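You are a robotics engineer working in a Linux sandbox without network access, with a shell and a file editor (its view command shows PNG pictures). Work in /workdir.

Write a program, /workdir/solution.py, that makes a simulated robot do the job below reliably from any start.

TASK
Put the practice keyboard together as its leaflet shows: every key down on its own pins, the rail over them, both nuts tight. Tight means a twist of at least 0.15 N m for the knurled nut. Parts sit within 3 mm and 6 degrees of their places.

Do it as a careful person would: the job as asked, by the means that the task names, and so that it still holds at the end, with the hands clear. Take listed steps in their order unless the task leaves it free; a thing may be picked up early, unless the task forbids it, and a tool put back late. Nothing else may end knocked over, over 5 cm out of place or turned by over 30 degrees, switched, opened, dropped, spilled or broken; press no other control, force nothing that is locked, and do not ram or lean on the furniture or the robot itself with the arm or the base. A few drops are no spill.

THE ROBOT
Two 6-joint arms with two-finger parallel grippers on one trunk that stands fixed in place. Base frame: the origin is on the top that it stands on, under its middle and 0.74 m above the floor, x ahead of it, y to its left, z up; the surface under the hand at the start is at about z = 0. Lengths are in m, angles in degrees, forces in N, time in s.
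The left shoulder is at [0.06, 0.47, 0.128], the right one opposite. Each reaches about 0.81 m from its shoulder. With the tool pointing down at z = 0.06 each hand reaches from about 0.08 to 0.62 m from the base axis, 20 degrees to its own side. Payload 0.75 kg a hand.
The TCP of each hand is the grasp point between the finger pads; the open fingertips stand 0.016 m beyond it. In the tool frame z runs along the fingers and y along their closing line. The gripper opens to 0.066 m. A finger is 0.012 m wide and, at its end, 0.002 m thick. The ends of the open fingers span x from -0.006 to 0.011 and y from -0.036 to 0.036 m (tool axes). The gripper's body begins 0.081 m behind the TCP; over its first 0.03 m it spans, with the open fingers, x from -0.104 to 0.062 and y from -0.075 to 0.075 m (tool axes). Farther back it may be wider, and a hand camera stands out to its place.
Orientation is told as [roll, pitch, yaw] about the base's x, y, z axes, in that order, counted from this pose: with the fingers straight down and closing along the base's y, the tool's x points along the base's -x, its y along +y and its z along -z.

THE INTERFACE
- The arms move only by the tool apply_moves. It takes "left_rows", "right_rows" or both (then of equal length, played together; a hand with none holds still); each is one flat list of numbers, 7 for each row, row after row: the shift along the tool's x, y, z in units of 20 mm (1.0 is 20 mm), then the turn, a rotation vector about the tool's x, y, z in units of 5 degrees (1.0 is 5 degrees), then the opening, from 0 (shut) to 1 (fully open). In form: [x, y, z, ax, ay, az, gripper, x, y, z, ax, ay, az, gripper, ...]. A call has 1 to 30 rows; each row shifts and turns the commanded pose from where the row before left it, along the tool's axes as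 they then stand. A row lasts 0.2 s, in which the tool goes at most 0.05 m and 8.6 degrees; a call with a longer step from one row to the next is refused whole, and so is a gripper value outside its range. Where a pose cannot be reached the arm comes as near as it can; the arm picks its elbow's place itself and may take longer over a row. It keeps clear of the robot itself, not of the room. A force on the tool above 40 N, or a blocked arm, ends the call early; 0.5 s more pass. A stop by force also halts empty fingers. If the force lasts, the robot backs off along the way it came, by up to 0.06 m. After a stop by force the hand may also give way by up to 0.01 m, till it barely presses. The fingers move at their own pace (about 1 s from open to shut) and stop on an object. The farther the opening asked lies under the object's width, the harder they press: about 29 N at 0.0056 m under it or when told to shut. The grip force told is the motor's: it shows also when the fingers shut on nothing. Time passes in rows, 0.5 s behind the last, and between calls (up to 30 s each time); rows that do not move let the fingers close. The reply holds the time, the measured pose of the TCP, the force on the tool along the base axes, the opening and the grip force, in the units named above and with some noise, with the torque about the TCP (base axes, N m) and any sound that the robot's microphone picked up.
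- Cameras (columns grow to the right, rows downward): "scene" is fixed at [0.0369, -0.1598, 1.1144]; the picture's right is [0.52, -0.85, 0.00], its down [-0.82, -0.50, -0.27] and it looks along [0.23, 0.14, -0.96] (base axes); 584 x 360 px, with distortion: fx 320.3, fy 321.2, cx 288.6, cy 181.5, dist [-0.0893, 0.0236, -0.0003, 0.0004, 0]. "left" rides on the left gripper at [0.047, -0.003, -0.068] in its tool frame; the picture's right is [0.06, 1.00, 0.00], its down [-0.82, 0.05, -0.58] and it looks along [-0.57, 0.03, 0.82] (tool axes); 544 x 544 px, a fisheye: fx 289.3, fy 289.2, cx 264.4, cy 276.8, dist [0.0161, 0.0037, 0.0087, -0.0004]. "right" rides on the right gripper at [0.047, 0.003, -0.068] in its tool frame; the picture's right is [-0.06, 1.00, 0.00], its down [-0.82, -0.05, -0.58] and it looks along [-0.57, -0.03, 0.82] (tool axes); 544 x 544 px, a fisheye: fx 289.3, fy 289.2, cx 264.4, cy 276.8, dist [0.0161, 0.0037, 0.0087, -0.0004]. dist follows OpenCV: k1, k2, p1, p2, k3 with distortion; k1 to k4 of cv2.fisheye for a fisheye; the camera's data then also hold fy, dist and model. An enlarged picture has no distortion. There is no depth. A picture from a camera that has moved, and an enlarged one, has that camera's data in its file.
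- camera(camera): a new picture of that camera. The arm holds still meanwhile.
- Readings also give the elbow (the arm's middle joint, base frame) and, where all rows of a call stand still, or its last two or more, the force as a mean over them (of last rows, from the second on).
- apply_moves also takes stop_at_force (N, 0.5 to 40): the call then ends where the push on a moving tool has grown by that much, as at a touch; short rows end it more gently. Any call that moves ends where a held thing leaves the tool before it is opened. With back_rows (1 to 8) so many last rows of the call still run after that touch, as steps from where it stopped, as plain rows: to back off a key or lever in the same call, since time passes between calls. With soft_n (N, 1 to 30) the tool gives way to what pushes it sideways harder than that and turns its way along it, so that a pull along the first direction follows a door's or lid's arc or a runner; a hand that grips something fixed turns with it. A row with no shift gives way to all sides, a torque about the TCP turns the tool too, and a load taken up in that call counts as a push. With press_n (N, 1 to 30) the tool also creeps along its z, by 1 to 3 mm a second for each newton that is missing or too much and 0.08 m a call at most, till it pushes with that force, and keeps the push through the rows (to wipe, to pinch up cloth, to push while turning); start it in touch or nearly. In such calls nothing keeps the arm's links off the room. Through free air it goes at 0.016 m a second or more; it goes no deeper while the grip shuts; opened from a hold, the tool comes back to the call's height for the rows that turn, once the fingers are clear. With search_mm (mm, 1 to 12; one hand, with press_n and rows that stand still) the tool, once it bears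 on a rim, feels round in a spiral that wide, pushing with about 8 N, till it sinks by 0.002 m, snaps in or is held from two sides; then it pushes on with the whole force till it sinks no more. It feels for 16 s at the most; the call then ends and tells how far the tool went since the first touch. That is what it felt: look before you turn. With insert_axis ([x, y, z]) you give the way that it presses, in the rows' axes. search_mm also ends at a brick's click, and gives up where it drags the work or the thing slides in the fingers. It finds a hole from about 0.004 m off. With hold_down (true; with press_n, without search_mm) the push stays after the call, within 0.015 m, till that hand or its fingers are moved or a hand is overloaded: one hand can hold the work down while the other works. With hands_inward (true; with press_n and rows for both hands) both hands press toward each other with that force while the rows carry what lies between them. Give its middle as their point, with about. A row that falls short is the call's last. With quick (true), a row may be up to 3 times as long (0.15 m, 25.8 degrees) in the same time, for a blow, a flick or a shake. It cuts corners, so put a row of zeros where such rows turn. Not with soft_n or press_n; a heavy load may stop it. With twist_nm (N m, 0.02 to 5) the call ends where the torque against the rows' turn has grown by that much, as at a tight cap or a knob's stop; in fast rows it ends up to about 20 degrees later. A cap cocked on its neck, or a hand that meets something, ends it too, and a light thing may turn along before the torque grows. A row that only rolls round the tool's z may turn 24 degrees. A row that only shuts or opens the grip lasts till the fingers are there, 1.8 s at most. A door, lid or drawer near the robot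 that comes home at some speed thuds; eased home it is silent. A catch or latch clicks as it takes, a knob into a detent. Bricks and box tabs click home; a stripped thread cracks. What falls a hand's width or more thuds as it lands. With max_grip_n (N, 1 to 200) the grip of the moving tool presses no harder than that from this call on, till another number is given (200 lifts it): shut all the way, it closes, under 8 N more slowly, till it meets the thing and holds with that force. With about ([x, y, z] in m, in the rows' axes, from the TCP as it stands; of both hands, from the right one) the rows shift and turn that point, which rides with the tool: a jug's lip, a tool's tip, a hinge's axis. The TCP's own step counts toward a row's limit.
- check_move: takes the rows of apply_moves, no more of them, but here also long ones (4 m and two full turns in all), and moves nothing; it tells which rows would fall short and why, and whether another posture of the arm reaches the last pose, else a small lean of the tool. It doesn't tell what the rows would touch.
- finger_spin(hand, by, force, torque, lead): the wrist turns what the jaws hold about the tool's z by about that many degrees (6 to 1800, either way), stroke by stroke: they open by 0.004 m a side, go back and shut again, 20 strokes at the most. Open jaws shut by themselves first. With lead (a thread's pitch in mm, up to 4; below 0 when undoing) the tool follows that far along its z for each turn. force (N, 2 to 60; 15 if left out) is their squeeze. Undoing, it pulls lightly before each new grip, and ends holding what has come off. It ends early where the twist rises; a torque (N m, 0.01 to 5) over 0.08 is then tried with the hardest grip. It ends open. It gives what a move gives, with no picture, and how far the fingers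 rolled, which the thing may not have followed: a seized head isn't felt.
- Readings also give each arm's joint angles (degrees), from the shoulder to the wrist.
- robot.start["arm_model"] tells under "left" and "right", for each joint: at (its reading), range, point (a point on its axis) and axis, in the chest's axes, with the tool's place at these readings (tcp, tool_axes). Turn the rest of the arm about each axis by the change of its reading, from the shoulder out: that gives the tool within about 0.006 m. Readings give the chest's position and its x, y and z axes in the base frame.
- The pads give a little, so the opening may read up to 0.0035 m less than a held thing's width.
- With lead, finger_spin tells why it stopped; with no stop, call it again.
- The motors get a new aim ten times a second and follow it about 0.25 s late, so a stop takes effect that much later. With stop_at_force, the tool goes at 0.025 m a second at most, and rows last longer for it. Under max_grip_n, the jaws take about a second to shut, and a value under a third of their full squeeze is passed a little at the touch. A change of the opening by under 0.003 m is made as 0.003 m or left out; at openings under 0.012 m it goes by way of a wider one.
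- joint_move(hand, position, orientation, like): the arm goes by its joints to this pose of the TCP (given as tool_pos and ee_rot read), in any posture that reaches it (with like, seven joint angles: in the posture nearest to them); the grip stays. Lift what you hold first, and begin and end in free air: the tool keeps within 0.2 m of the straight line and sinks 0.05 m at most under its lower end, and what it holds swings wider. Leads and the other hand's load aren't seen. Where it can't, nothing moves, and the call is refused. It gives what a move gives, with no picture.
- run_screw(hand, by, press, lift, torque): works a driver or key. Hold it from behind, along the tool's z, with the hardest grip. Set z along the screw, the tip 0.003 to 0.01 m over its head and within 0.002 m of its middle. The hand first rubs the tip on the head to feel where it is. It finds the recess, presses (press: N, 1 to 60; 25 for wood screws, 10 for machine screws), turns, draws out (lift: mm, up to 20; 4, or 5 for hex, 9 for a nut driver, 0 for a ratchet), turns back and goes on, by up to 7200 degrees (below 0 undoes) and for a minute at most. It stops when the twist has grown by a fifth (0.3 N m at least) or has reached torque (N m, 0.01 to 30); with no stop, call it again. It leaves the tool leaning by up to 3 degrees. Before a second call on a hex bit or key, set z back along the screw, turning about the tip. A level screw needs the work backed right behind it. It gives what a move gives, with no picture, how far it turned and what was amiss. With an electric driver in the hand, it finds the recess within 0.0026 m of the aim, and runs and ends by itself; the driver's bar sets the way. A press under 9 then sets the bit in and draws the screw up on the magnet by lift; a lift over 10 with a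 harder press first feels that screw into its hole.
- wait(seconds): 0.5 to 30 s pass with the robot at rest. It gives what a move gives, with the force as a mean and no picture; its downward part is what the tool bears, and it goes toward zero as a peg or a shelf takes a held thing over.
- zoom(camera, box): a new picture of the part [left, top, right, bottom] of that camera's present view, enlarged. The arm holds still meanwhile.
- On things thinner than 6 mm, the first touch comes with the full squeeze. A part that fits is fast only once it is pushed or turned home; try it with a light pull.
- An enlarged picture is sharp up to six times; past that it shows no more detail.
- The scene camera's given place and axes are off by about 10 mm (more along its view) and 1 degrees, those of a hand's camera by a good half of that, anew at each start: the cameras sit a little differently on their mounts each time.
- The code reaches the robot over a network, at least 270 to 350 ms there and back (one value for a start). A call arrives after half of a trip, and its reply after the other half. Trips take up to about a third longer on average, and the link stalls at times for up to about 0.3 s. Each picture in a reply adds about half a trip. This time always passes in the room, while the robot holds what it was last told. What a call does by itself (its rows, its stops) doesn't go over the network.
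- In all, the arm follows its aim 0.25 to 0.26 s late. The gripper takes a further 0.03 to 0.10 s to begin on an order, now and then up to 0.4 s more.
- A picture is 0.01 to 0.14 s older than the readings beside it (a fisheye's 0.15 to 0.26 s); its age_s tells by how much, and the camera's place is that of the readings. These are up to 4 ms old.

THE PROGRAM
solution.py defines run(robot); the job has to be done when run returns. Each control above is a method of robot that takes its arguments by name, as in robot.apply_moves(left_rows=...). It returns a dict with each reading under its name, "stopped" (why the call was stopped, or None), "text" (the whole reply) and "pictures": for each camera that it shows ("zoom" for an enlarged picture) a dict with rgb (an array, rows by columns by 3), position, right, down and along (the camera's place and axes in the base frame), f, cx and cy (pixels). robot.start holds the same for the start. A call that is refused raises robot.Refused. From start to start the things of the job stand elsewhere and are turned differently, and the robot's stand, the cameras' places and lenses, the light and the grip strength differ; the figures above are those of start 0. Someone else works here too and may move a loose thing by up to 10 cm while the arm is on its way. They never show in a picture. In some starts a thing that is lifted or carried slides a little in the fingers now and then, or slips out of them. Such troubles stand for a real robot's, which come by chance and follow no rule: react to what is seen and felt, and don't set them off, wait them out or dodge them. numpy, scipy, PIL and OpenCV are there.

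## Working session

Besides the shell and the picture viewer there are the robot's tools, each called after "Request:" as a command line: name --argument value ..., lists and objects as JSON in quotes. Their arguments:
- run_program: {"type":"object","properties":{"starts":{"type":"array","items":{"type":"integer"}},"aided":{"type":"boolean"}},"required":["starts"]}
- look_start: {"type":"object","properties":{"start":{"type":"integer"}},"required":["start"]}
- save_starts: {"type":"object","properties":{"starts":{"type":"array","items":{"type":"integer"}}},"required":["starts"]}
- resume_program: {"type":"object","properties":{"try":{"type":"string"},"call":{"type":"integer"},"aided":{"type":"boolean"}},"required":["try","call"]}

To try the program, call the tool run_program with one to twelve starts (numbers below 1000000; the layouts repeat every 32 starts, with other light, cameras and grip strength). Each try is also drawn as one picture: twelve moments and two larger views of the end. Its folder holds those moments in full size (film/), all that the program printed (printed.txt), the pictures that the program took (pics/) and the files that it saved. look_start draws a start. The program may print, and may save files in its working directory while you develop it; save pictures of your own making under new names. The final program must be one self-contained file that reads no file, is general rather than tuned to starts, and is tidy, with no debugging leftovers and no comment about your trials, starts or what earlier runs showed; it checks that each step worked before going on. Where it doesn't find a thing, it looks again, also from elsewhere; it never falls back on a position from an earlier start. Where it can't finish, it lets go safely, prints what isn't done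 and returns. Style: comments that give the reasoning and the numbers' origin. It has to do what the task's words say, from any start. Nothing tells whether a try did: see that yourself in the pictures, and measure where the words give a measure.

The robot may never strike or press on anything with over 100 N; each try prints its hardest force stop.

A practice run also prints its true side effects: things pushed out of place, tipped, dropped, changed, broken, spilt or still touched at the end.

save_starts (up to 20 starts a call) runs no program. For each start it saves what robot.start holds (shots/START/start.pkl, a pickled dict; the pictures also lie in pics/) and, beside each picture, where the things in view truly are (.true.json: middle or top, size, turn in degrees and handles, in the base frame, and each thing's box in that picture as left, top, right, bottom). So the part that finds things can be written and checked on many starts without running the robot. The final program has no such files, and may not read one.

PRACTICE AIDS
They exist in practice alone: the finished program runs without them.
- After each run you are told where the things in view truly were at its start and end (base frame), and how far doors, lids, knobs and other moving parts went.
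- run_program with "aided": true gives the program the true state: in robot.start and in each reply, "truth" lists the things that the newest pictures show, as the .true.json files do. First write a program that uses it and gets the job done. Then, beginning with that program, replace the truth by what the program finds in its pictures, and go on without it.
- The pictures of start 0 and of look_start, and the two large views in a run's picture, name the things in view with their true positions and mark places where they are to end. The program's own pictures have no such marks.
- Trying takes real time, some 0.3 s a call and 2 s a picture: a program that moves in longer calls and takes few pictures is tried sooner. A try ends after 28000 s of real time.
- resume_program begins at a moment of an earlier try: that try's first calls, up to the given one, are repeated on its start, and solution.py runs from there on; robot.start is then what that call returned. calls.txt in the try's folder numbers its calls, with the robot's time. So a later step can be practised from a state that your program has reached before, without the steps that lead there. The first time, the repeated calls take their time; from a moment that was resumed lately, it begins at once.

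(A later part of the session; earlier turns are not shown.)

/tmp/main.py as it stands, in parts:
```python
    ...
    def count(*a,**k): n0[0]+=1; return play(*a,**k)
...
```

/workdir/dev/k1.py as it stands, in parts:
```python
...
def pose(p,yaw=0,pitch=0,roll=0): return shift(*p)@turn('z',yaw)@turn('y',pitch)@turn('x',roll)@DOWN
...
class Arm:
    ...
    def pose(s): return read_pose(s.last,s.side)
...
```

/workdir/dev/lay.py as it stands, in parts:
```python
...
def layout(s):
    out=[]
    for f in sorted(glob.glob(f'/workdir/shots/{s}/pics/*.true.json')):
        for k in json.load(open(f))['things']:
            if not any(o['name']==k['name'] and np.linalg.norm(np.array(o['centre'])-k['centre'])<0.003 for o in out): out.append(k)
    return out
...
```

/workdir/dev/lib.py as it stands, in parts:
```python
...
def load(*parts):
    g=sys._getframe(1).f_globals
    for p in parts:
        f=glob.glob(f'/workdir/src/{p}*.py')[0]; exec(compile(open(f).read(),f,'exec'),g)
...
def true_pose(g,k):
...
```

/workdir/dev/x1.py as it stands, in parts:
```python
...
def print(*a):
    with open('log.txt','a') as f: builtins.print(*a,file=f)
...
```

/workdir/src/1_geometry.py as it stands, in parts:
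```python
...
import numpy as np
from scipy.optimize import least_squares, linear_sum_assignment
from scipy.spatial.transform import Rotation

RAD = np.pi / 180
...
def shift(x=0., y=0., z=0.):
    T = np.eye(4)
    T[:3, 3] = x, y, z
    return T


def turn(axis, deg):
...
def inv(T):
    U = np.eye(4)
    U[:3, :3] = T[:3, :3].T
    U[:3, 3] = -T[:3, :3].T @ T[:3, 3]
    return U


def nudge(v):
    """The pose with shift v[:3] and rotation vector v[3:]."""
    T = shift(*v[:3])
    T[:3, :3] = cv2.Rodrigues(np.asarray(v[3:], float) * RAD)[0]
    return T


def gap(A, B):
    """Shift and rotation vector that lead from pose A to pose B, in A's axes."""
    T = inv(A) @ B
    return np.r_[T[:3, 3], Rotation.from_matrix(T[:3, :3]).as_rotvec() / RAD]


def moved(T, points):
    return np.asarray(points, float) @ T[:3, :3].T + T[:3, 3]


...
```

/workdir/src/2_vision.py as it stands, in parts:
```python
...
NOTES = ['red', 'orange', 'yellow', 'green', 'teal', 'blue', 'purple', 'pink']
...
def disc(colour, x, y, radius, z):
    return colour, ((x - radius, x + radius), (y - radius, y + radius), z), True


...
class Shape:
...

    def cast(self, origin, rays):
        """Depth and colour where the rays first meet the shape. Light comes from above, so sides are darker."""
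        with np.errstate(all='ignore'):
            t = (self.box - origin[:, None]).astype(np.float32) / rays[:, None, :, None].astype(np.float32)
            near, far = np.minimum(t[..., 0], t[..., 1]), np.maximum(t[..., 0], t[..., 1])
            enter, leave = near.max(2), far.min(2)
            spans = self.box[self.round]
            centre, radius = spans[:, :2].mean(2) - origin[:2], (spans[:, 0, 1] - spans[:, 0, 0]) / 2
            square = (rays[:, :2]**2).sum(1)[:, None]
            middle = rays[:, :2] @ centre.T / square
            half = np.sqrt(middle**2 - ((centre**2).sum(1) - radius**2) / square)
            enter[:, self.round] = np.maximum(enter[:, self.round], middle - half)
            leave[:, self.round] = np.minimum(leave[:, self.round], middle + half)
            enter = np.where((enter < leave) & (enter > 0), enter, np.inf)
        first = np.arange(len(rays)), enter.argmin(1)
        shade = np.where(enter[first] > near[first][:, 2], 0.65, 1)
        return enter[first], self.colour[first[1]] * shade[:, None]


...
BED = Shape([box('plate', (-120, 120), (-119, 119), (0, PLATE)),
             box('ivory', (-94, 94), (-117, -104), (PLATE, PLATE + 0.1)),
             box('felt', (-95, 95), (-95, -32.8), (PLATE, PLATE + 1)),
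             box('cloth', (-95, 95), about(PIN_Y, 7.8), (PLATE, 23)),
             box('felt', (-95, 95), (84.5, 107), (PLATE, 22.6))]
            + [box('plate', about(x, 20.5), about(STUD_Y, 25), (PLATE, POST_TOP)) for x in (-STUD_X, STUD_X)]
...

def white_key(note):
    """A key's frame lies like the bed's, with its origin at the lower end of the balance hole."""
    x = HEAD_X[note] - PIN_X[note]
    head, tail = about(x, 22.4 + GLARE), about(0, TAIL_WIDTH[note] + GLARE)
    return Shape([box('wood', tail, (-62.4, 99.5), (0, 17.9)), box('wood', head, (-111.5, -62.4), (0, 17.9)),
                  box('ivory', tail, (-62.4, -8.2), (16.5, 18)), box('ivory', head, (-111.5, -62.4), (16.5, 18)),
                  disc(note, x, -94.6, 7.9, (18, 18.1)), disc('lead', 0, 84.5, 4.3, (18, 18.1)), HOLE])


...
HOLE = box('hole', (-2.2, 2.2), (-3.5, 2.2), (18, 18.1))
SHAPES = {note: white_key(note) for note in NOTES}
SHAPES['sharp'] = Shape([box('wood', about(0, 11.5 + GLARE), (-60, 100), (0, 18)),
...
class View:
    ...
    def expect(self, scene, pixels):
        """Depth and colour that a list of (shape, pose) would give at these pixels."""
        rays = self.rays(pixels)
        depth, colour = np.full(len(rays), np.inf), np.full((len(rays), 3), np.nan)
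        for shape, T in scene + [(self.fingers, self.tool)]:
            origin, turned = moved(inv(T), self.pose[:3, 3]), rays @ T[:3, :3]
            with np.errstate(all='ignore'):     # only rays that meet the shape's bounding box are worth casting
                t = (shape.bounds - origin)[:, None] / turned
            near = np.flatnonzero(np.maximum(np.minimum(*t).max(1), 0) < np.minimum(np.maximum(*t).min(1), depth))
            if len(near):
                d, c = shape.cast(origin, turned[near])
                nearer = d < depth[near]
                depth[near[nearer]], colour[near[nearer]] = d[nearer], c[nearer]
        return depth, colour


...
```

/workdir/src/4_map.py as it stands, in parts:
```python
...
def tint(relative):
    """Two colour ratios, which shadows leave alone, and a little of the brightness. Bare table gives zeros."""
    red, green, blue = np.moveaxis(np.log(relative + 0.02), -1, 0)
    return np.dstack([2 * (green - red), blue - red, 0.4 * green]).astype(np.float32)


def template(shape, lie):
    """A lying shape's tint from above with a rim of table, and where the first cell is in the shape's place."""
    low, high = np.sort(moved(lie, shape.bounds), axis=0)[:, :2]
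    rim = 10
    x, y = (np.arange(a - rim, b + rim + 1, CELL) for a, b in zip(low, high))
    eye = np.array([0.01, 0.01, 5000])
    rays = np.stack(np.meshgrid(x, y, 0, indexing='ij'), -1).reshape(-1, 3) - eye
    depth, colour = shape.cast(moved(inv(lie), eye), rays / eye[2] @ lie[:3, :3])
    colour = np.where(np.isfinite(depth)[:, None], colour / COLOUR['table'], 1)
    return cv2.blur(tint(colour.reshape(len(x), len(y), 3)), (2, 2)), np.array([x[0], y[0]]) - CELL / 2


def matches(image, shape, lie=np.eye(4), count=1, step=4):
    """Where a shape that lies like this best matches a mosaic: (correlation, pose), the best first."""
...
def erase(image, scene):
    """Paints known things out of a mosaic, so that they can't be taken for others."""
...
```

View /workdir/pics/m1.png

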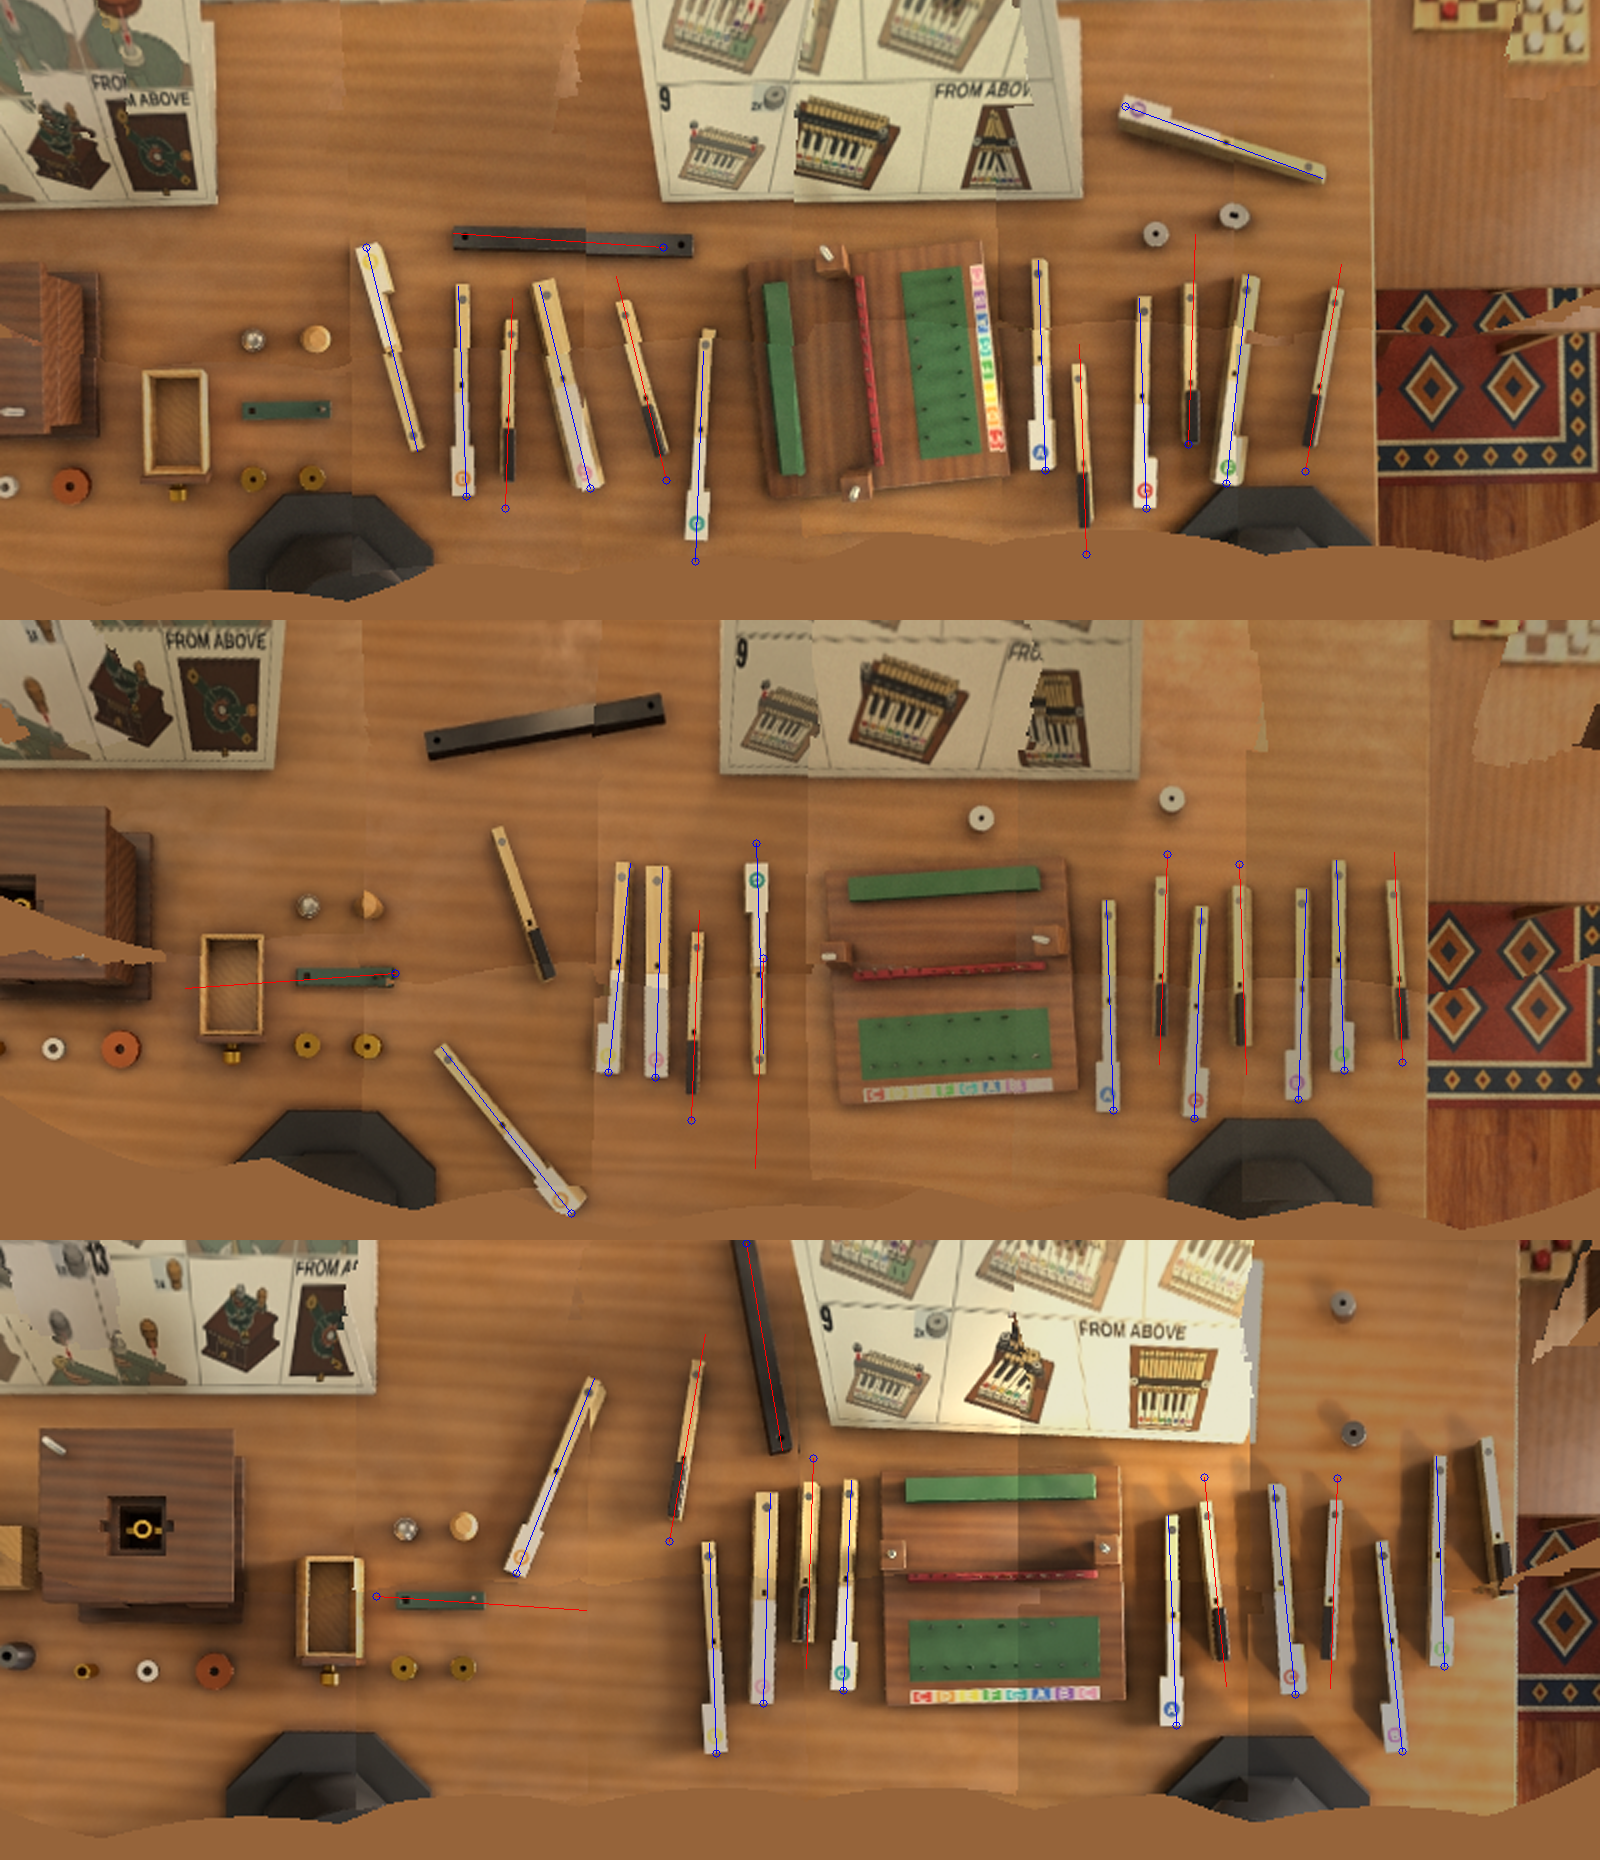

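View /workdir/pics/m.png

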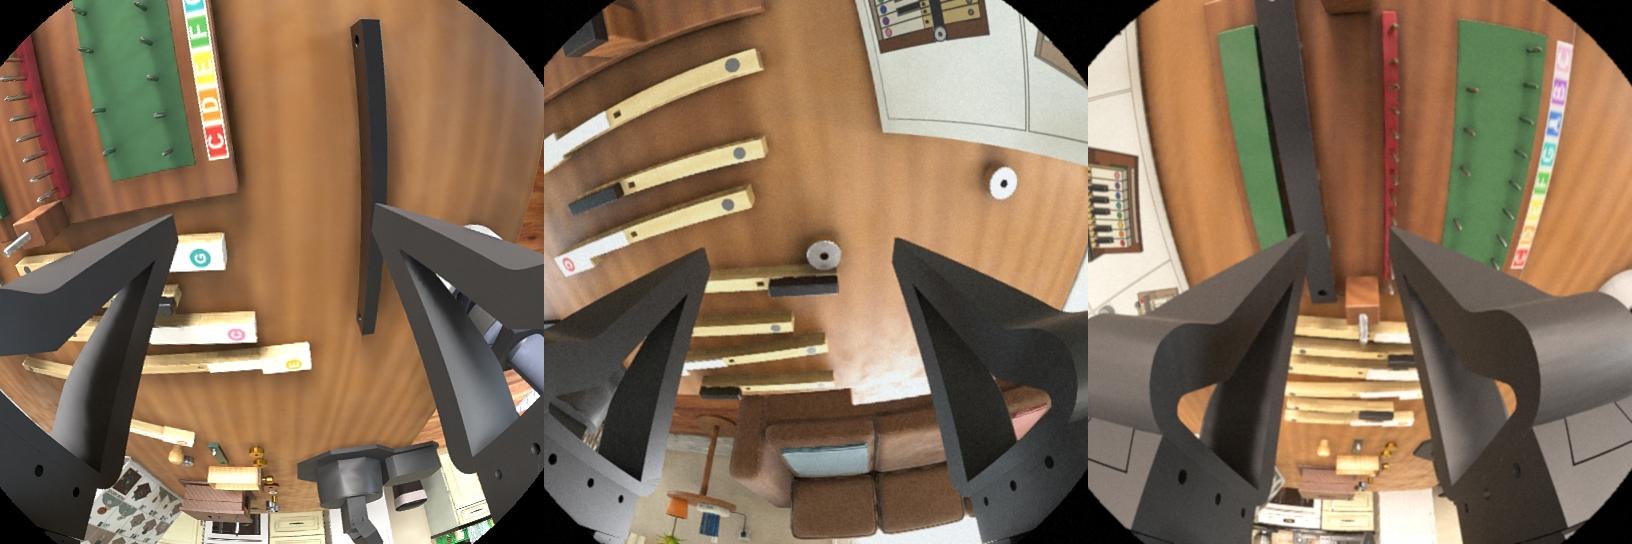

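```bash
cd /workdir; ls runs/015_start1 runs/014_start0; for r in 015_start1 015_start4 015_start8; do echo == $r; grep -E "step|final|gripped hard|stroke [5-9]|open" runs/$r/log.txt | cut -c1-190 | head -34; done
```

```text
runs/014_start0:
calls.txt
film
film.png
log.pkl
log.txt
pics
printed.txt
solution.py

runs/015_start1:
calls.txt
film
film.png
log.pkl
log.txt
pics
printed.txt
solution.py
== 015_start1
   stroke 5 589.2 q6 144.6 cmd 145.2 w 24.0 8.6 tz 0.02 None [1.81 0.65 6.35] [('key bed', [0.242, -0.014, 0.038], 0, 180.0), ('knurled', [0.35, -0.046, 0.069], 0, -146.0)]
   stroke 6 603.4 q6 144.9 cmd 145.2 w 22.8 9.5 tz 0.05 None [ 2.51 -5.86  3.31] [('key bed', [0.243, -0.015, 0.038], 0, 179.0), ('knurled', [0.35, -0.047, 0.068], 0, -68.0)]
   stroke 7 624.7 q6 144.3 cmd 144.3 w 1.5 0.3 tz -0.02 stopped in row 16 (right hand): the held thing left the tool; the commanded pose is now the measured one [ 7.73 -9.21  3.33] [('key be
   gripped hard 652.0 q6 -154.7 cmd -154.8 w 22.5 23.0 tz 0.02 None [-2.95  1.31 -1.71] [('key bed', [0.246, -0.008, 0.038], 0, -178.0), ('knurled', [0.355, -0.035, 0.068], 0, -170.0)]
   step 653.1 q6 -154.5 cmd -152.8 w 22.5 23.1 tz 0.25 None [-2.96  1.44 -1.7 ] [('key bed', [0.246, -0.008, 0.038], 0, -178.0), ('knurled', [0.355, -0.035, 0.068], 0, -170.0)]
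   step 654.2 q6 -152.8 cmd -150.8 w 22.5 23.1 tz 0.28 None [-3.15  1.54 -1.7 ] [('key bed', [0.246, -0.008, 0.038], 0, -178.0), ('knurled', [0.355, -0.035, 0.068], 0, -172.0)]
   step 655.2 q6 -151.2 cmd -148.8 w 22.5 22.9 tz 0.29 None [-3.37  1.74 -1.7 ] [('key bed', [0.246, -0.008, 0.038], 0, -178.0), ('knurled', [0.355, -0.035, 0.068], 0, -173.0)]
   step 656.2 q6 -149.0 cmd -146.8 w 22.5 23.9 tz 0.32 None [-3.67  1.74 -1.7 ] [('key bed', [0.246, -0.008, 0.038], 0, -178.0), ('knurled', [0.355, -0.035, 0.068], 0, -174.0)]
   step 657.2 q6 -146.8 cmd -144.8 w 22.5 23.2 tz 0.3 None [-3.97  1.94 -1.7 ] [('key bed', [0.246, -0.008, 0.038], 0, -178.0), ('knurled', [0.355, -0.035, 0.068], 0, -175.0)]
   step 658.3 q6 -144.9 cmd -142.8 w 22.8 23.0 tz 0.28 None [-4.49  2.02 -1.71] [('key bed', [0.246, -0.008, 0.038], 0, -178.0), ('knurled', [0.355, -0.035, 0.068], 0, -176.0)]
   step 659.3 q6 -142.5 cmd -140.8 w 22.8 22.7 tz 0.24 None [-5.    2.24 -1.7 ] [('key bed', [0.246, -0.008, 0.038], 0, -178.0), ('knurled', [0.355, -0.035, 0.068], 0, -176.0)]
   step 660.3 q6 -140.7 cmd -138.8 w 22.8 22.6 tz 0.28 None [-5.43  2.43 -1.41] [('key bed', [0.246, -0.008, 0.038], 0, -178.0), ('knurled', [0.355, -0.035, 0.068], 0, -176.0)]
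   step 661.4 q6 -138.4 cmd -136.8 w 23.1 23.2 tz 0.24 None [-5.96  2.51 -1.43] [('key bed', [0.246, -0.008, 0.038], 0, -178.0), ('knurled', [0.355, -0.035, 0.068], 0, -176.0)]
   step 662.4 q6 -136.3 cmd -134.8 w 23.1 22.8 tz 0.24 None [-6.26  2.4  -1.63] [('key bed', [0.246, -0.009, 0.038], 0, -178.0), ('knurled', [0.355, -0.036, 0.068], 0, -176.0)]
   step 663.5 q6 -133.4 cmd -132.8 w 22.5 22.4 tz 0.06 None [-7.72  2.87 -1.56] [('key bed', [0.246, -0.009, 0.038], 0, -178.0), ('knurled', [0.355, -0.036, 0.068], 0, -177.0)]
   step 664.6 q6 -130.9 cmd -130.8 w 21.6 23.3 tz 0.03 None [-8.54  3.49 -1.55] [('key bed', [0.246, -0.009, 0.038], 0, -178.0), ('knurled', [0.355, -0.036, 0.068], 0, -176.0)]
   open 666.7 q6 -130.7 cmd -130.8 w 37.2 0.1 tz 0.01 None [-8.54  3.81 -1.63] [('key bed', [0.246, -0.009, 0.038], 0, -178.0), ('knurled', [0.355, -0.036, 0.068], 0, -176.0)]
== 015_start4
   stroke 5 600.6 q6 146.6 cmd 146.8 w 24.0 13.6 tz 0.06 None [-0.08  0.19  4.23] [('key bed', [0.314, -0.023, 0.038], 0, -92.0), ('knurled', [0.349, 0.084, 0.069], 0, -72.0)]
   stroke 6 616.1 q6 146.3 cmd 146.8 w 22.4 14.3 tz 0.03 None [1.52 0.16 3.77] [('key bed', [0.314, -0.022, 0.038], 0, -92.0), ('knurled', [0.349, 0.084, 0.068], 0, 4.0)]
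   stroke 7 629.8 q6 75.0 cmd 75.0 w 0.0 24.6 tz 0.0 stopped in row 13 (left hand): the held thing left the tool; the commanded pose is now the measured one [11.84  9.27  7.87] [('key bed', 
   gripped hard 651.7 q6 -153.4 cmd -153.5 w 22.1 31.3 tz 0.0 None [-0.63  2.15 -0.54] [('key bed', [0.313, -0.024, 0.038], 0, -92.0), ('knurled', [0.348, 0.083, 0.068], 0, -102.0)]
   step 652.6 q6 -153.2 cmd -151.5 w 22.1 31.3 tz 0.21 None [-0.57  2.07 -0.56] [('key bed', [0.313, -0.024, 0.038], 0, -92.0), ('knurled', [0.348, 0.083, 0.068], 0, -102.0)]
   step 653.6 q6 -151.4 cmd -149.5 w 22.3 31.0 tz 0.31 None [-0.6   2.05 -0.58] [('key bed', [0.313, -0.024, 0.038], 0, -92.0), ('knurled', [0.348, 0.083, 0.068], 0, -103.0)]
   step 654.6 q6 -149.7 cmd -147.5 w 22.3 31.3 tz 0.37 None [-0.47  2.17 -0.66] [('key bed', [0.313, -0.024, 0.038], 0, -92.0), ('knurled', [0.348, 0.083, 0.068], 0, -104.0)]
   step 655.6 q6 -147.8 cmd -145.5 w 22.3 30.6 tz 0.37 None [-0.4   2.16 -0.68] [('key bed', [0.313, -0.024, 0.038], 0, -92.0), ('knurled', [0.348, 0.083, 0.068], 0, -106.0)]
   step 656.6 q6 -146.0 cmd -143.5 w 22.3 31.2 tz 0.38 None [-0.36  2.14 -0.65] [('key bed', [0.313, -0.024, 0.038], 0, -92.0), ('knurled', [0.348, 0.083, 0.068], 0, -107.0)]
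   step 657.6 q6 -143.9 cmd -141.5 w 22.3 30.9 tz 0.42 None [-0.33  2.05 -0.7 ] [('key bed', [0.313, -0.024, 0.038], 0, -92.0), ('knurled', [0.348, 0.083, 0.068], 0, -109.0)]
   step 658.6 q6 -142.4 cmd -139.5 w 22.3 30.9 tz 0.46 None [-0.32  2.04 -0.69] [('key bed', [0.313, -0.024, 0.038], 0, -92.0), ('knurled', [0.348, 0.083, 0.068], 0, -110.0)]
   step 659.5 q6 -140.5 cmd -137.5 w 22.4 30.9 tz 0.42 None [-0.31  2.04 -0.69] [('key bed', [0.313, -0.024, 0.038], 0, -92.0), ('knurled', [0.348, 0.083, 0.068], 0, -112.0)]
   step 660.5 q6 -138.7 cmd -135.5 w 22.4 31.6 tz 0.5 None [-0.21  1.94 -0.69] [('key bed', [0.313, -0.024, 0.038], 0, -92.0), ('knurled', [0.348, 0.083, 0.068], 0, -113.0)]
   step 661.5 q6 -136.4 cmd -133.5 w 22.8 30.7 tz 0.45 None [-0.1   1.5  -0.49] [('key bed', [0.313, -0.024, 0.038], 0, -92.0), ('knurled', [0.348, 0.083, 0.068], 0, -113.0)]
   step 662.5 q6 -134.2 cmd -131.5 w 23.0 31.0 tz 0.42 None [-0.07  1.19 -0.47] [('key bed', [0.313, -0.024, 0.038], 0, -92.0), ('knurled', [0.348, 0.083, 0.068], 0, -114.0)]
   step 663.5 q6 -132.5 cmd -129.5 w 23.0 31.1 tz 0.43 None [-0.37  0.88 -0.38] [('key bed', [0.313, -0.024, 0.038], 0, -92.0), ('knurled', [0.348, 0.083, 0.068], 0, -114.0)]
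   open 664.7 q6 -129.5 cmd -129.5 w 37.1 0.2 tz 0.01 None [-0.62  0.56 -0.55] [('key bed', [0.313, -0.024, 0.038], 0, -92.0), ('knurled', [0.348, 0.083, 0.068], 0, -115.0)]
== 015_start8
   stroke 5 685.0 q6 148.1 cmd 148.5 w 24.1 9.1 tz 0.01 None [-0.74  0.48  3.33] [('key bed', [0.315, -0.024, 0.038], 0, -95.0), ('knurled', [0.356, 0.081, 0.069], 0, -74.0)]
   stroke 6 702.5 q6 148.0 cmd 148.5 w 24.3 8.4 tz 0.01 None [-0.97  0.71  3.37] [('key bed', [0.315, -0.024, 0.038], 0, -95.0), ('knurled', [0.356, 0.081, 0.068], 0, -12.0)]
   stroke 7 714.2 q6 -1.5 cmd -1.5 w 2.4 3.4 tz -0.02 stopped in row 9 (left hand): the held thing left the tool; the commanded pose is now the measured one [-1.15  5.44  7.15] [('key bed', 
   gripped hard 733.7 q6 -151.8 cmd -151.7 w 23.6 31.6 tz 0.03 None [5.92 1.83 5.21] [('key bed', [0.32, -0.028, 0.038], 0, -98.0), ('knurled', [0.365, 0.075, 0.068], 0, -85.0)]
   step 734.8 q6 -151.7 cmd -149.7 w 23.6 32.2 tz 0.24 None [6.02 1.83 5.21] [('key bed', [0.32, -0.028, 0.038], 0, -98.0), ('knurled', [0.365, 0.075, 0.068], 0, -85.0)]
   step 735.8 q6 -149.4 cmd -147.7 w 23.6 32.0 tz 0.25 None [6.2  1.93 5.2 ] [('key bed', [0.32, -0.028, 0.038], 0, -98.0), ('knurled', [0.365, 0.075, 0.068], 0, -87.0)]
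   step 736.9 q6 -147.2 cmd -145.7 w 23.6 32.2 tz 0.21 None [6.29 2.03 5.29] [('key bed', [0.32, -0.028, 0.038], 0, -98.0), ('knurled', [0.365, 0.075, 0.068], 0, -89.0)]
   step 738.0 q6 -146.1 cmd -143.7 w 23.6 32.3 tz 0.36 None [6.48 1.95 5.18] [('key bed', [0.32, -0.028, 0.038], 0, -98.0), ('knurled', [0.365, 0.075, 0.068], 0, -90.0)]
   step 739.1 q6 -143.8 cmd -141.7 w 23.8 32.2 tz 0.31 None [6.66 2.26 5.06] [('key bed', [0.32, -0.028, 0.038], 0, -98.0), ('knurled', [0.365, 0.075, 0.068], 0, -90.0)]
   step 740.2 q6 -141.9 cmd -139.7 w 24.0 31.9 tz 0.32 None [6.85 2.48 4.95] [('key bed', [0.32, -0.028, 0.038], 0, -98.0), ('knurled', [0.365, 0.075, 0.068], 0, -90.0)]
   step 741.2 q6 -139.4 cmd -137.7 w 24.0 31.9 tz 0.27 None [7.05 2.87 4.85] [('key bed', [0.32, -0.028, 0.038], 0, -98.0), ('knurled', [0.365, 0.075, 0.068], 0, -90.0)]
   step 742.3 q6 -137.3 cmd -135.7 w 23.8 31.8 tz 0.21 None [7.37 3.29 4.86] [('key bed', [0.32, -0.028, 0.038], 0, -98.0), ('knurled', [0.365, 0.075, 0.068], 0, -90.0)]
   step 743.3 q6 -134.8 cmd -133.7 w 23.6 32.2 tz 0.17 None [7.97 3.69 4.96] [('key bed', [0.32, -0.028, 0.038], 0, -98.0), ('knurled', [0.365, 0.075, 0.068], 0, -90.0)]
   step 744.4 q6 -132.1 cmd -131.7 w 23.1 32.1 tz 0.02 None [8.48 4.22 4.97] [('key bed', [0.32, -0.028, 0.038], 0, -98.0), ('knurled', [0.365, 0.075, 0.068], 0, -90.0)]
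   step 745.5 q6 -130.0 cmd -129.7 w 23.0 31.6 tz 0.07 None [8.88 4.53 4.87] [('key bed', [0.32, -0.028, 0.038], 0, -98.0), ('knurled', [0.365, 0.075, 0.068], 0, -90.0)]
   step 746.5 q6 -128.3 cmd -127.7 w 22.8 32.3 tz 0.07 None [9.19 4.83 4.88] [('key bed', [0.32, -0.028, 0.038], 0, -98.0), ('knurled', [0.365, 0.075, 0.068], 0, -90.0)]
   open 747.8 q6 -128.0 cmd -127.7 w 36.9 0.6 tz 0.01 None [ 1.27 -0.59  4.6 ] [('key bed', [0.32, -0.028, 0.038], 0, -98.0), ('knurled', [0.365, 0.075, 0.068], 0, -90.0)]
```

```bash
cd /workdir; grep -h SEATED runs/014*/log.txt | cut -c1-100; for k in bed held sight; do echo $k; grep -h "^  $k " runs/01[45]*/log.txt | awk '{print $3}' | sort -n | awk '{a[NR]=$1} END{for(i=0;i<=20;i++) printf "%s ", a[int(1+(NR-1)*i/20)]; print NR}'; done; grep -h "width" runs/014*/log.txt | awk '{printf "%.1f/%s ", $2,$3}'; echo; sed -n 1,40p runs/014_start0/log.txt | cut -c1-160
```

```text
  SEATED 40 0.99 [-1.77  0.38 -1.74 -0.45 -0.32  0.09]
  SEATED 47 0.99 [-0.71  0.17 -0.82 -0.51 -0.11  0.26]
  SEATED 54 1.00 [ 0.21 -0.34 -0.6  -0.28 -0.1   0.23]
  SEATED 61 0.99 [ 0.14 -0.59 -1.05 -0.54  0.08 -0.32]
  SEATED 68 0.69 [ 0.02 -0.21  0.62 -0.63 -0.71 -0.5 ]
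  SEATED 75 0.73 [ 0.19  0.73 -0.2  -0.16 -0.83  0.26]
  SEATED 48 0.02 [-0.77 -0.09 -0.1   0.09 -0.05 -0.44]
  SEATED 39 0.98 [ 0.22  0.09 -1.78 -0.28  0.08 -0.07]
  SEATED 46 0.99 [-0.06 -1.1  -0.54  0.1  -0.03  0.14]
  SEATED 53 1.00 [-0.24 -0.09 -1.48 -0.2  -0.09  0.51]
  SEATED 60 0.78 [ 0.07 -0.12 -1.74  0.33 -0.33 -0.03]
  SEATED 67 0.70 [ 0.3  -0.13  0.55 -0.99  0.32  0.04]
  SEATED 74 0.62 [ 0.03 -0.61  0.79 -1.09 -0.02  0.25]
  SEATED 48 0.35 [ 0.4   0.98  2.47 -1.65  0.05 -0.02]
  SEATED 43 0.63 [-1.03 -0.46 -0.15  0.73  0.03  0.01]
bed
0.10 0.36 0.42 0.45 0.47 0.50 0.54 0.57 0.59 0.61 0.63 0.64 0.67 0.68 0.70 0.72 0.74 0.76 0.77 0.80 0.90 416
held
0.09 0.44 0.48 0.52 0.57 0.60 0.63 0.66 0.69 0.72 0.77 0.80 0.83 0.85 0.88 0.89 0.92 0.93 0.96 0.98 1.00 370
sight
0.00 0.14 0.51 0.56 0.59 0.63 0.65 0.71 0.74 0.78 0.81 0.84 0.89 0.90 0.93 0.95 0.96 0.99 0.99 1.00 1.00 133
11.8/13 12.2/13 12.1/13 12.1/13 11.6/12.3 9.9/10 9.9/10 20.7/22 20.7/22 22.3/25 11.9/13 12.2/13 12.2/13 11.6/12.3 9.9/10 9.9/10 20.8/22 22.1/25 21.0/22 21.0/22 22.3/25 22.4/22 20.9/22 22.0/25 22.0/25 
feet [[532.0, -270.0], [532.0, -198.0], [524.0, -126.0], [518.0, -54.0], [516.0, 18.0], [520.0, 90.0], [528.0, 162.0], [532.0, 698.0], [616.0, 770.0]]
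(np.float64(0.4100571531542374), np.float64(315.2120537980888), np.float64(-60.01180576257479), np.float64(261.0))
cal 18 [0.34 0.32 0.43 0.15 0.17 0.13]
bed [303.52 -20.98] -97.67680876703298 [array([ 1.46,  0.2 ,  0.18, -2.2 ,  2.25, -2.42,  0.27,  2.87, -1.46, -0.43, -0.4 , -0.45,  0.01,  2.18,  0.85]), array(
['red', 'sharp', 'orange', 'sharp', 'yellow', 'green', 'sharp', 'teal', 'sharp', 'blue', 'sharp', 'purple', 'pink', 'rail', 'nut']
red right -18/90/0/0 (array([139.63,  57.01]), -15) t 113.8
  sight 30 0.95 [-0.22 -2.73 -1.12 -0.47 -0.41  0.77]
  sight 31 0.95 [-0.33 -0.12  0.22 -0.1  -0.06 -0.01]
  down [-0.25 -0.69 -0.97 -0.24 -0.15 -0.22]
  width 11.799999999999999 13
  held 32 0.93 [-0.13 -0.87  1.27 -0.45 -0.86 -0.03]
  vs grasp [-0.13 -0.19  2.24 -0.21 -0.71  0.19]
  held 33 0.96 [ 0.36  0.01 -0.22  0.15 -0.26  0.01]
red left -18/90/0/0 goal t 182.3
  sight 34 0.99 [-0.33 -1.05 -1.58 -0.13 -0.01 -0.08]
  sight 35 1.00 [ 0.04 -0.24  0.26  0.04 -0.    0.01]
  down [-1.41 -0.6   0.25 -0.19 -0.07 -0.18]
  width 12.200000000000001 13
  held 36 0.96 [-0.31  0.47 -0.02 -0.01 -0.04 -0.3 ]
  vs grasp [-0.31  1.08 -0.27  0.18  0.03 -0.12]
  held 37 0.81 [ 0.05  0.1  -0.01 -0.   -0.02  0.03]
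  bed 37 0.69 [ 0.14  0.13 -0.03  0.07  0.04  0.01]
  off [  2.24 -30.17  76.23  -0.48  -0.22  -0.6 ] [-2.7, 7.0, -1.1]
  held 38 0.85 [-0.01 -0.    0.05 -0.03 -0.03  0.03]
  bed 38 0.47 [ 0.89 -0.24 -0.22  0.07  0.05 -0.01]
  off [ 1.04 -1.67 30.7  -0.3   0.02 -0.01] [0.8, -0.7, 1.5]
  settled [ 0.04 -0.89 28.82 -0.12  0.16 -0.05]
  held 39 0.90 [-0.04  0.01  0.06 -0.12 -0.02  0.13]
  bed 39 0.43 [ 0.71  0.01 -0.26  0.09  0.07 -0.06]
  off [-0.32  0.46 12.45 -0.07  0.06  0.44] [-0.2, 1.4, 2.7]
  bed 40 0.55 [ 2.03 -0.07 -0.11  0.11  0.14  0.02]
  SEATED 40 0.99 [-1.77  0.38 -1.74 -0.45 -0.32  0.09]
orange left -18/90/0/0 goal t 289.7
  sight 41 0.99 [ 0.23 -6.97 -1.04 -0.38 -0.03  0.82]
  sight 42 1.00 [-0.22  0.23 -0.32  0.04 -0.01  0.01]
  down [ 1.78 -0.88  0.22  0.05 -0.19 -0.28]
  width 12.1 13
  held 43 0.99 [-0.57  0.03  0.46  0.2  -0.07  0.34]
  vs grasp [-0.57  0.9   0.25  0.15  0.12  0.62]
  held 44 0.79 [-0.01  0.03  0.08 -0.07 -0.03 -0.02]
```

```bash
cd /workdir; cp -r src dev/src_before_job; python3 - <<'E'
import re
def sub(f,a,b,n=1):
    s=open(f).read(); assert s.count(a)>=1,(f,a); open(f,'w').write(s.replace(a,b) if n==0 else s.replace(a,b,n))
sub('src/1_geometry.py',"from scipy.optimize import least_squares, linear_sum_assignment\n","from scipy.optimize import least_squares\nfrom scipy.spatial import ConvexHull\n")
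f='src/2_vision.py'
sub(f,'''    def cast(self, origin, rays):
        """Depth and colour where the rays first meet the shape. Light comes from above, so sides are darker."""
''','''    def lie(self, roll):
        """Its pose at rest on the table when rolled about its length: on the facet of its hull under its middle."""
        corners = [(x, y, z) for xs, ys, zs in self.box for x in xs for y in ys for z in zs]
        facets = ConvexHull(moved(turn('y', roll), corners)).equations
        facets = facets[facets[:, 2] < -0.5]
        *normal, offset = facets[np.argmin(facets @ turn('y', roll) @ np.r_[self.bounds.mean(0), 1] / facets[:, 2])]
        return shift(z=-offset) @ nudge(np.r_[0, 0, 0, np.cross(normal, [0, 0, -1]) / RAD]) @ turn('y', roll)

    def cast(self, T, eye, rays):
        """Depth and colour where rays first meet the shape at pose T. Light comes from above, so sides are darker."""
        origin, rays = moved(inv(T), eye), rays @ T[:3, :3]
''')
sub(f,"near[first][:, 2], 0.65, 1)","near[first][:, abs(T[2, :3]).argmax()], 0.65, 1)")
sub(f,'''            origin, turned = moved(inv(T), self.pose[:3, 3]), rays @ T[:3, :3]
''','')
sub(f,"t = (shape.bounds - origin)[:, None] / turned","t = (shape.bounds - moved(inv(T), self.pose[:3, 3]))[:, None] / (rays @ T[:3, :3])")
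sub(f,"shape.cast(origin, turned[near])","shape.cast(T, self.pose[:3, 3], rays[near])")
sub(f,'''def white_key(note):''','''def white_key(note, dot):''')
sub(f,"disc(note, x, -94.6","disc(dot, x, -94.6")
sub(f,"SHAPES = {note: white_key(note) for note in NOTES}","ANY_WHITE = white_key('orange', 'ivory')     # the D's head is in the middle of where the others' are\nSHAPES = {note: white_key(note, note) for note in NOTES}")
f='src/4_map.py'
sub(f,"shape.cast(moved(inv(lie), eye), rays / eye[2] @ lie[:3, :3])","shape.cast(lie, eye, rays / eye[2])")
sub(f,'''    return np.dstack([2 * (green - red), blue - red, 0.4 * green]).astype(np.float32)''','''    # Limited to ivory's values, or a few cells of bright colour would outweigh a whole key.
    return np.dstack([2 * (green - red), blue - red, 0.4 * green]).clip(-1, 1).astype(np.float32)''')
E
cat > dev/d8.py <<'E'
import sys; sys.path.insert(0,'dev')
from lib import *
from lay import layout
load(1,2,3,4,5,6,7)
for k in ('red','sharp','rail','nut'): print(k,[gap(turn('y',r),SHAPES[k].lie(r)) for r in (0,90,-90,180)])
D=pickle.load(open('dev/mos.pkl','rb'))
for r,m in list(D.items()):
    s=int(r.split('start')[1]); L=[true_pose(globals(),k) for k in layout(s%32)]
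    t0=time.time(); c,bed=matches(m,BED)[0]; erase(m,[(BED,bed)]); M=matches(m,ANY_WHITE,count=14); o=''
    for k,T in L:
        if k in NOTES:
            i=np.argmin([np.linalg.norm(gap(T,U)[[0,1,5]]) for _,U in M]); o+=' %d:%.2f(%d,%d,%d)'%(i,M[i][0],*gap(T,M[i][1])[[0,1,5]])
    print(r,'%.2f'%c,o,'%.0fs'%(time.time()-t0),flush=True)
E
python3 dev/d8.py
```

```text
red [array([0., 0., 0., 0., 0., 0.]), array([-12.41,   0.  ,   0.  ,  -0.  ,   0.  ,  -3.32]), array([6.65, 0.  , 0.  , 0.  , 0.  , 0.  ]), array([ -0. ,   0. , -18.1,   0. ,   0. ,   0. ])]
sharp [array([0., 0., 0., 0., 0., 0.]), array([-5.9,  0. ,  0. ,  0. ,  0. ,  0. ]), array([5.9, 0. , 0. , 0. , 0. , 0. ]), array([ -0.  ,   0.  , -27.13,   5.28,  -0.  ,  -0.  ])]
rail [array([0., 0., 0., 0., 0., 0.]), array([-10.85,   0.  ,   0.  ,   0.  ,   0.  ,   0.  ]), array([10.85,  0.  ,  0.  ,  0.  ,  0.  ,  0.  ]), array([ -0. ,   0. , -12.1,   0. ,   0. ,   0. ])]
nut [array([0., 0., 0., 0., 0., 0.]), array([-12.5,   0. ,   0. ,   0. ,   0. ,   0. ]), array([12.5,  0. ,  0. ,  0. ,  0. ,  0. ]), array([ -0. ,   0. , -14.1,   0. ,   0. ,   0. ])]
014_start0 0.92  5:0.84(3,-1,2) 1:0.88(-3,-7,2) 2:0.88(-2,-7,0) 6:0.80(-2,4,1) 3:0.88(-4,-3,2) 4:0.85(-4,0,2) 0:0.89(-3,3,0) 7:0.77(-4,-4,1) 12s
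014_start12 0.93  6:0.82(0,-4,2) 2:0.87(1,1,0) 1:0.87(0,-1,-1) 3:0.87(0,-2,2) 5:0.85(2,-1,0) 0:0.93(1,-4,0) 4:0.86(0,-2,-2) 7:0.74(1,0,0) 12s
014_start5 0.90  5:0.78(-1,4,4) 3:0.84(-2,-1,2) 1:0.87(1,2,-1) 6:0.75(1,8,2) 0:0.90(-1,0,2) 2:0.86(0,2,1) 4:0.83(-3,-4,-3) 7:0.72(-3,1,1) 11s
014_start6 0.91  5:0.85(4,-3,1) 2:0.89(3,0,-1) 6:0.82(4,1,-3) 3:0.87(5,-5,2) 1:0.90(-5,0,1) 4:0.86(4,-3,-2) 0:0.90(3,-5,-2) 7:0.73(6,0,-1) 10s
014_start7 0.92  6:0.81(1,-3,0) 5:0.83(0,0,-1) 1:0.90(-1,0,-2) 2:0.88(1,-4,1) 4:0.85(-2,0,1) 0:0.91(0,-4,0) 3:0.88(-1,-4,-2) 7:0.72(-2,0,2) 11s
014_start9 0.92  5:0.77(-2,6,0) 1:0.88(-5,-1,2) 2:0.86(-3,0,-1) 6:0.76(0,8,4) 0:0.91(-2,2,2) 4:0.86(-4,5,2) 3:0.86(-4,8,-1) 7:0.76(-2,0,1) 10s
015_start1 0.92  6:0.81(-1,7,1) 1:0.91(-6,-3,0) 4:0.87(5,7,-1) 5:0.84(-2,6,3) 0:0.92(-5,0,2) 3:0.87(-4,5,-1) 2:0.89(-6,9,0) 7:0.77(-6,0,1) 11s
015_start11 0.92  6:0.78(-3,1,1) 5:0.82(1,4,0) 1:0.90(-4,-3,-1) 4:0.86(-3,1,1) 3:0.88(-3,-4,0) 0:0.91(-5,-2,1) 2:0.89(-4,0,-1) 7:0.75(5,3,-1) 9s
015_start12 0.93  6:0.83(0,-4,2) 1:0.88(1,1,0) 2:0.88(0,-1,-1) 3:0.87(0,-2,2) 5:0.86(2,-1,0) 0:0.94(0,-4,0) 4:0.86(0,-2,-2) 7:0.74(3,-2,0) 9s
015_start13 0.93  6:0.82(-1,0,1) 4:0.86(-2,-2,3) 1:0.90(-1,-3,-1) 5:0.85(0,3,2) 3:0.87(-1,-2,-1) 0:0.91(-2,0,0) 2:0.88(-1,1,-1) 7:0.77(-2,-3,2) 10s
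015_start14 0.94  6:0.78(0,-1,2) 4:0.84(0,0,0) 3:0.84(-1,0,0) 5:0.83(3,1,1) 0:0.90(0,0,0) 1:0.89(-1,0,0) 2:0.88(0,0,-1) 7:0.77(0,0,2) 9s
015_start16 0.93  6:0.85(0,4,2) 4:0.87(-2,0,2) 2:0.88(-2,0,-1) 3:0.88(-1,3,1) 1:0.91(-1,1,0) 0:0.94(-1,2,0) 5:0.86(-3,3,1) 7:0.77(-2,1,2) 8s
015_start18 0.93  4:0.85(-1,1,2) 0:0.90(-1,0,0) 5:0.83(-2,0,0) 2:0.88(0,0,1) 1:0.89(-1,0,0) 3:0.87(-2,2,2) 7:0.72(0,0,1) 6:0.74(0,2,-1) 8s
015_start2 0.93  6:0.79(1,-3,1) 1:0.89(0,1,0) 2:0.89(-2,-1,-1) 4:0.80(0,-3,3) 0:0.91(1,-2,1) 3:0.84(-1,-2,2) 5:0.80(-2,-3,0) 7:0.74(0,0,0) 9s
015_start28 0.94  6:0.77(0,1,1) 4:0.79(0,-7,2) 3:0.81(1,-5,-1) 5:0.78(2,3,0) 1:0.89(0,-4,0) 2:0.88(0,1,0) 0:0.89(-1,3,-1) 8:0.71(-1,-3,3) 9s
015_start3 0.93  6:0.80(1,0,1) 4:0.84(0,0,-1) 1:0.88(-1,0,-1) 5:0.82(2,0,0) 2:0.88(0,0,2) 0:0.89(0,1,0) 3:0.85(0,2,1) 7:0.72(0,0,0) 8s
015_start4 0.95  6:0.78(1,-1,2) 2:0.86(-1,3,-1) 4:0.85(-3,-1,1) 5:0.83(1,-1,1) 0:0.92(1,-1,0) 1:0.90(0,-1,0) 3:0.86(-1,-1,0) 7:0.77(0,0,0) 9s
015_start8 0.93  6:0.83(0,8,0) 1:0.89(-2,8,0) 4:0.86(-3,6,-1) 5:0.86(0,8,0) 3:0.88(-3,7,0) 2:0.89(0,7,-1) 0:0.92(-2,9,0) 7:0.75(-2,5,0) 8s
```

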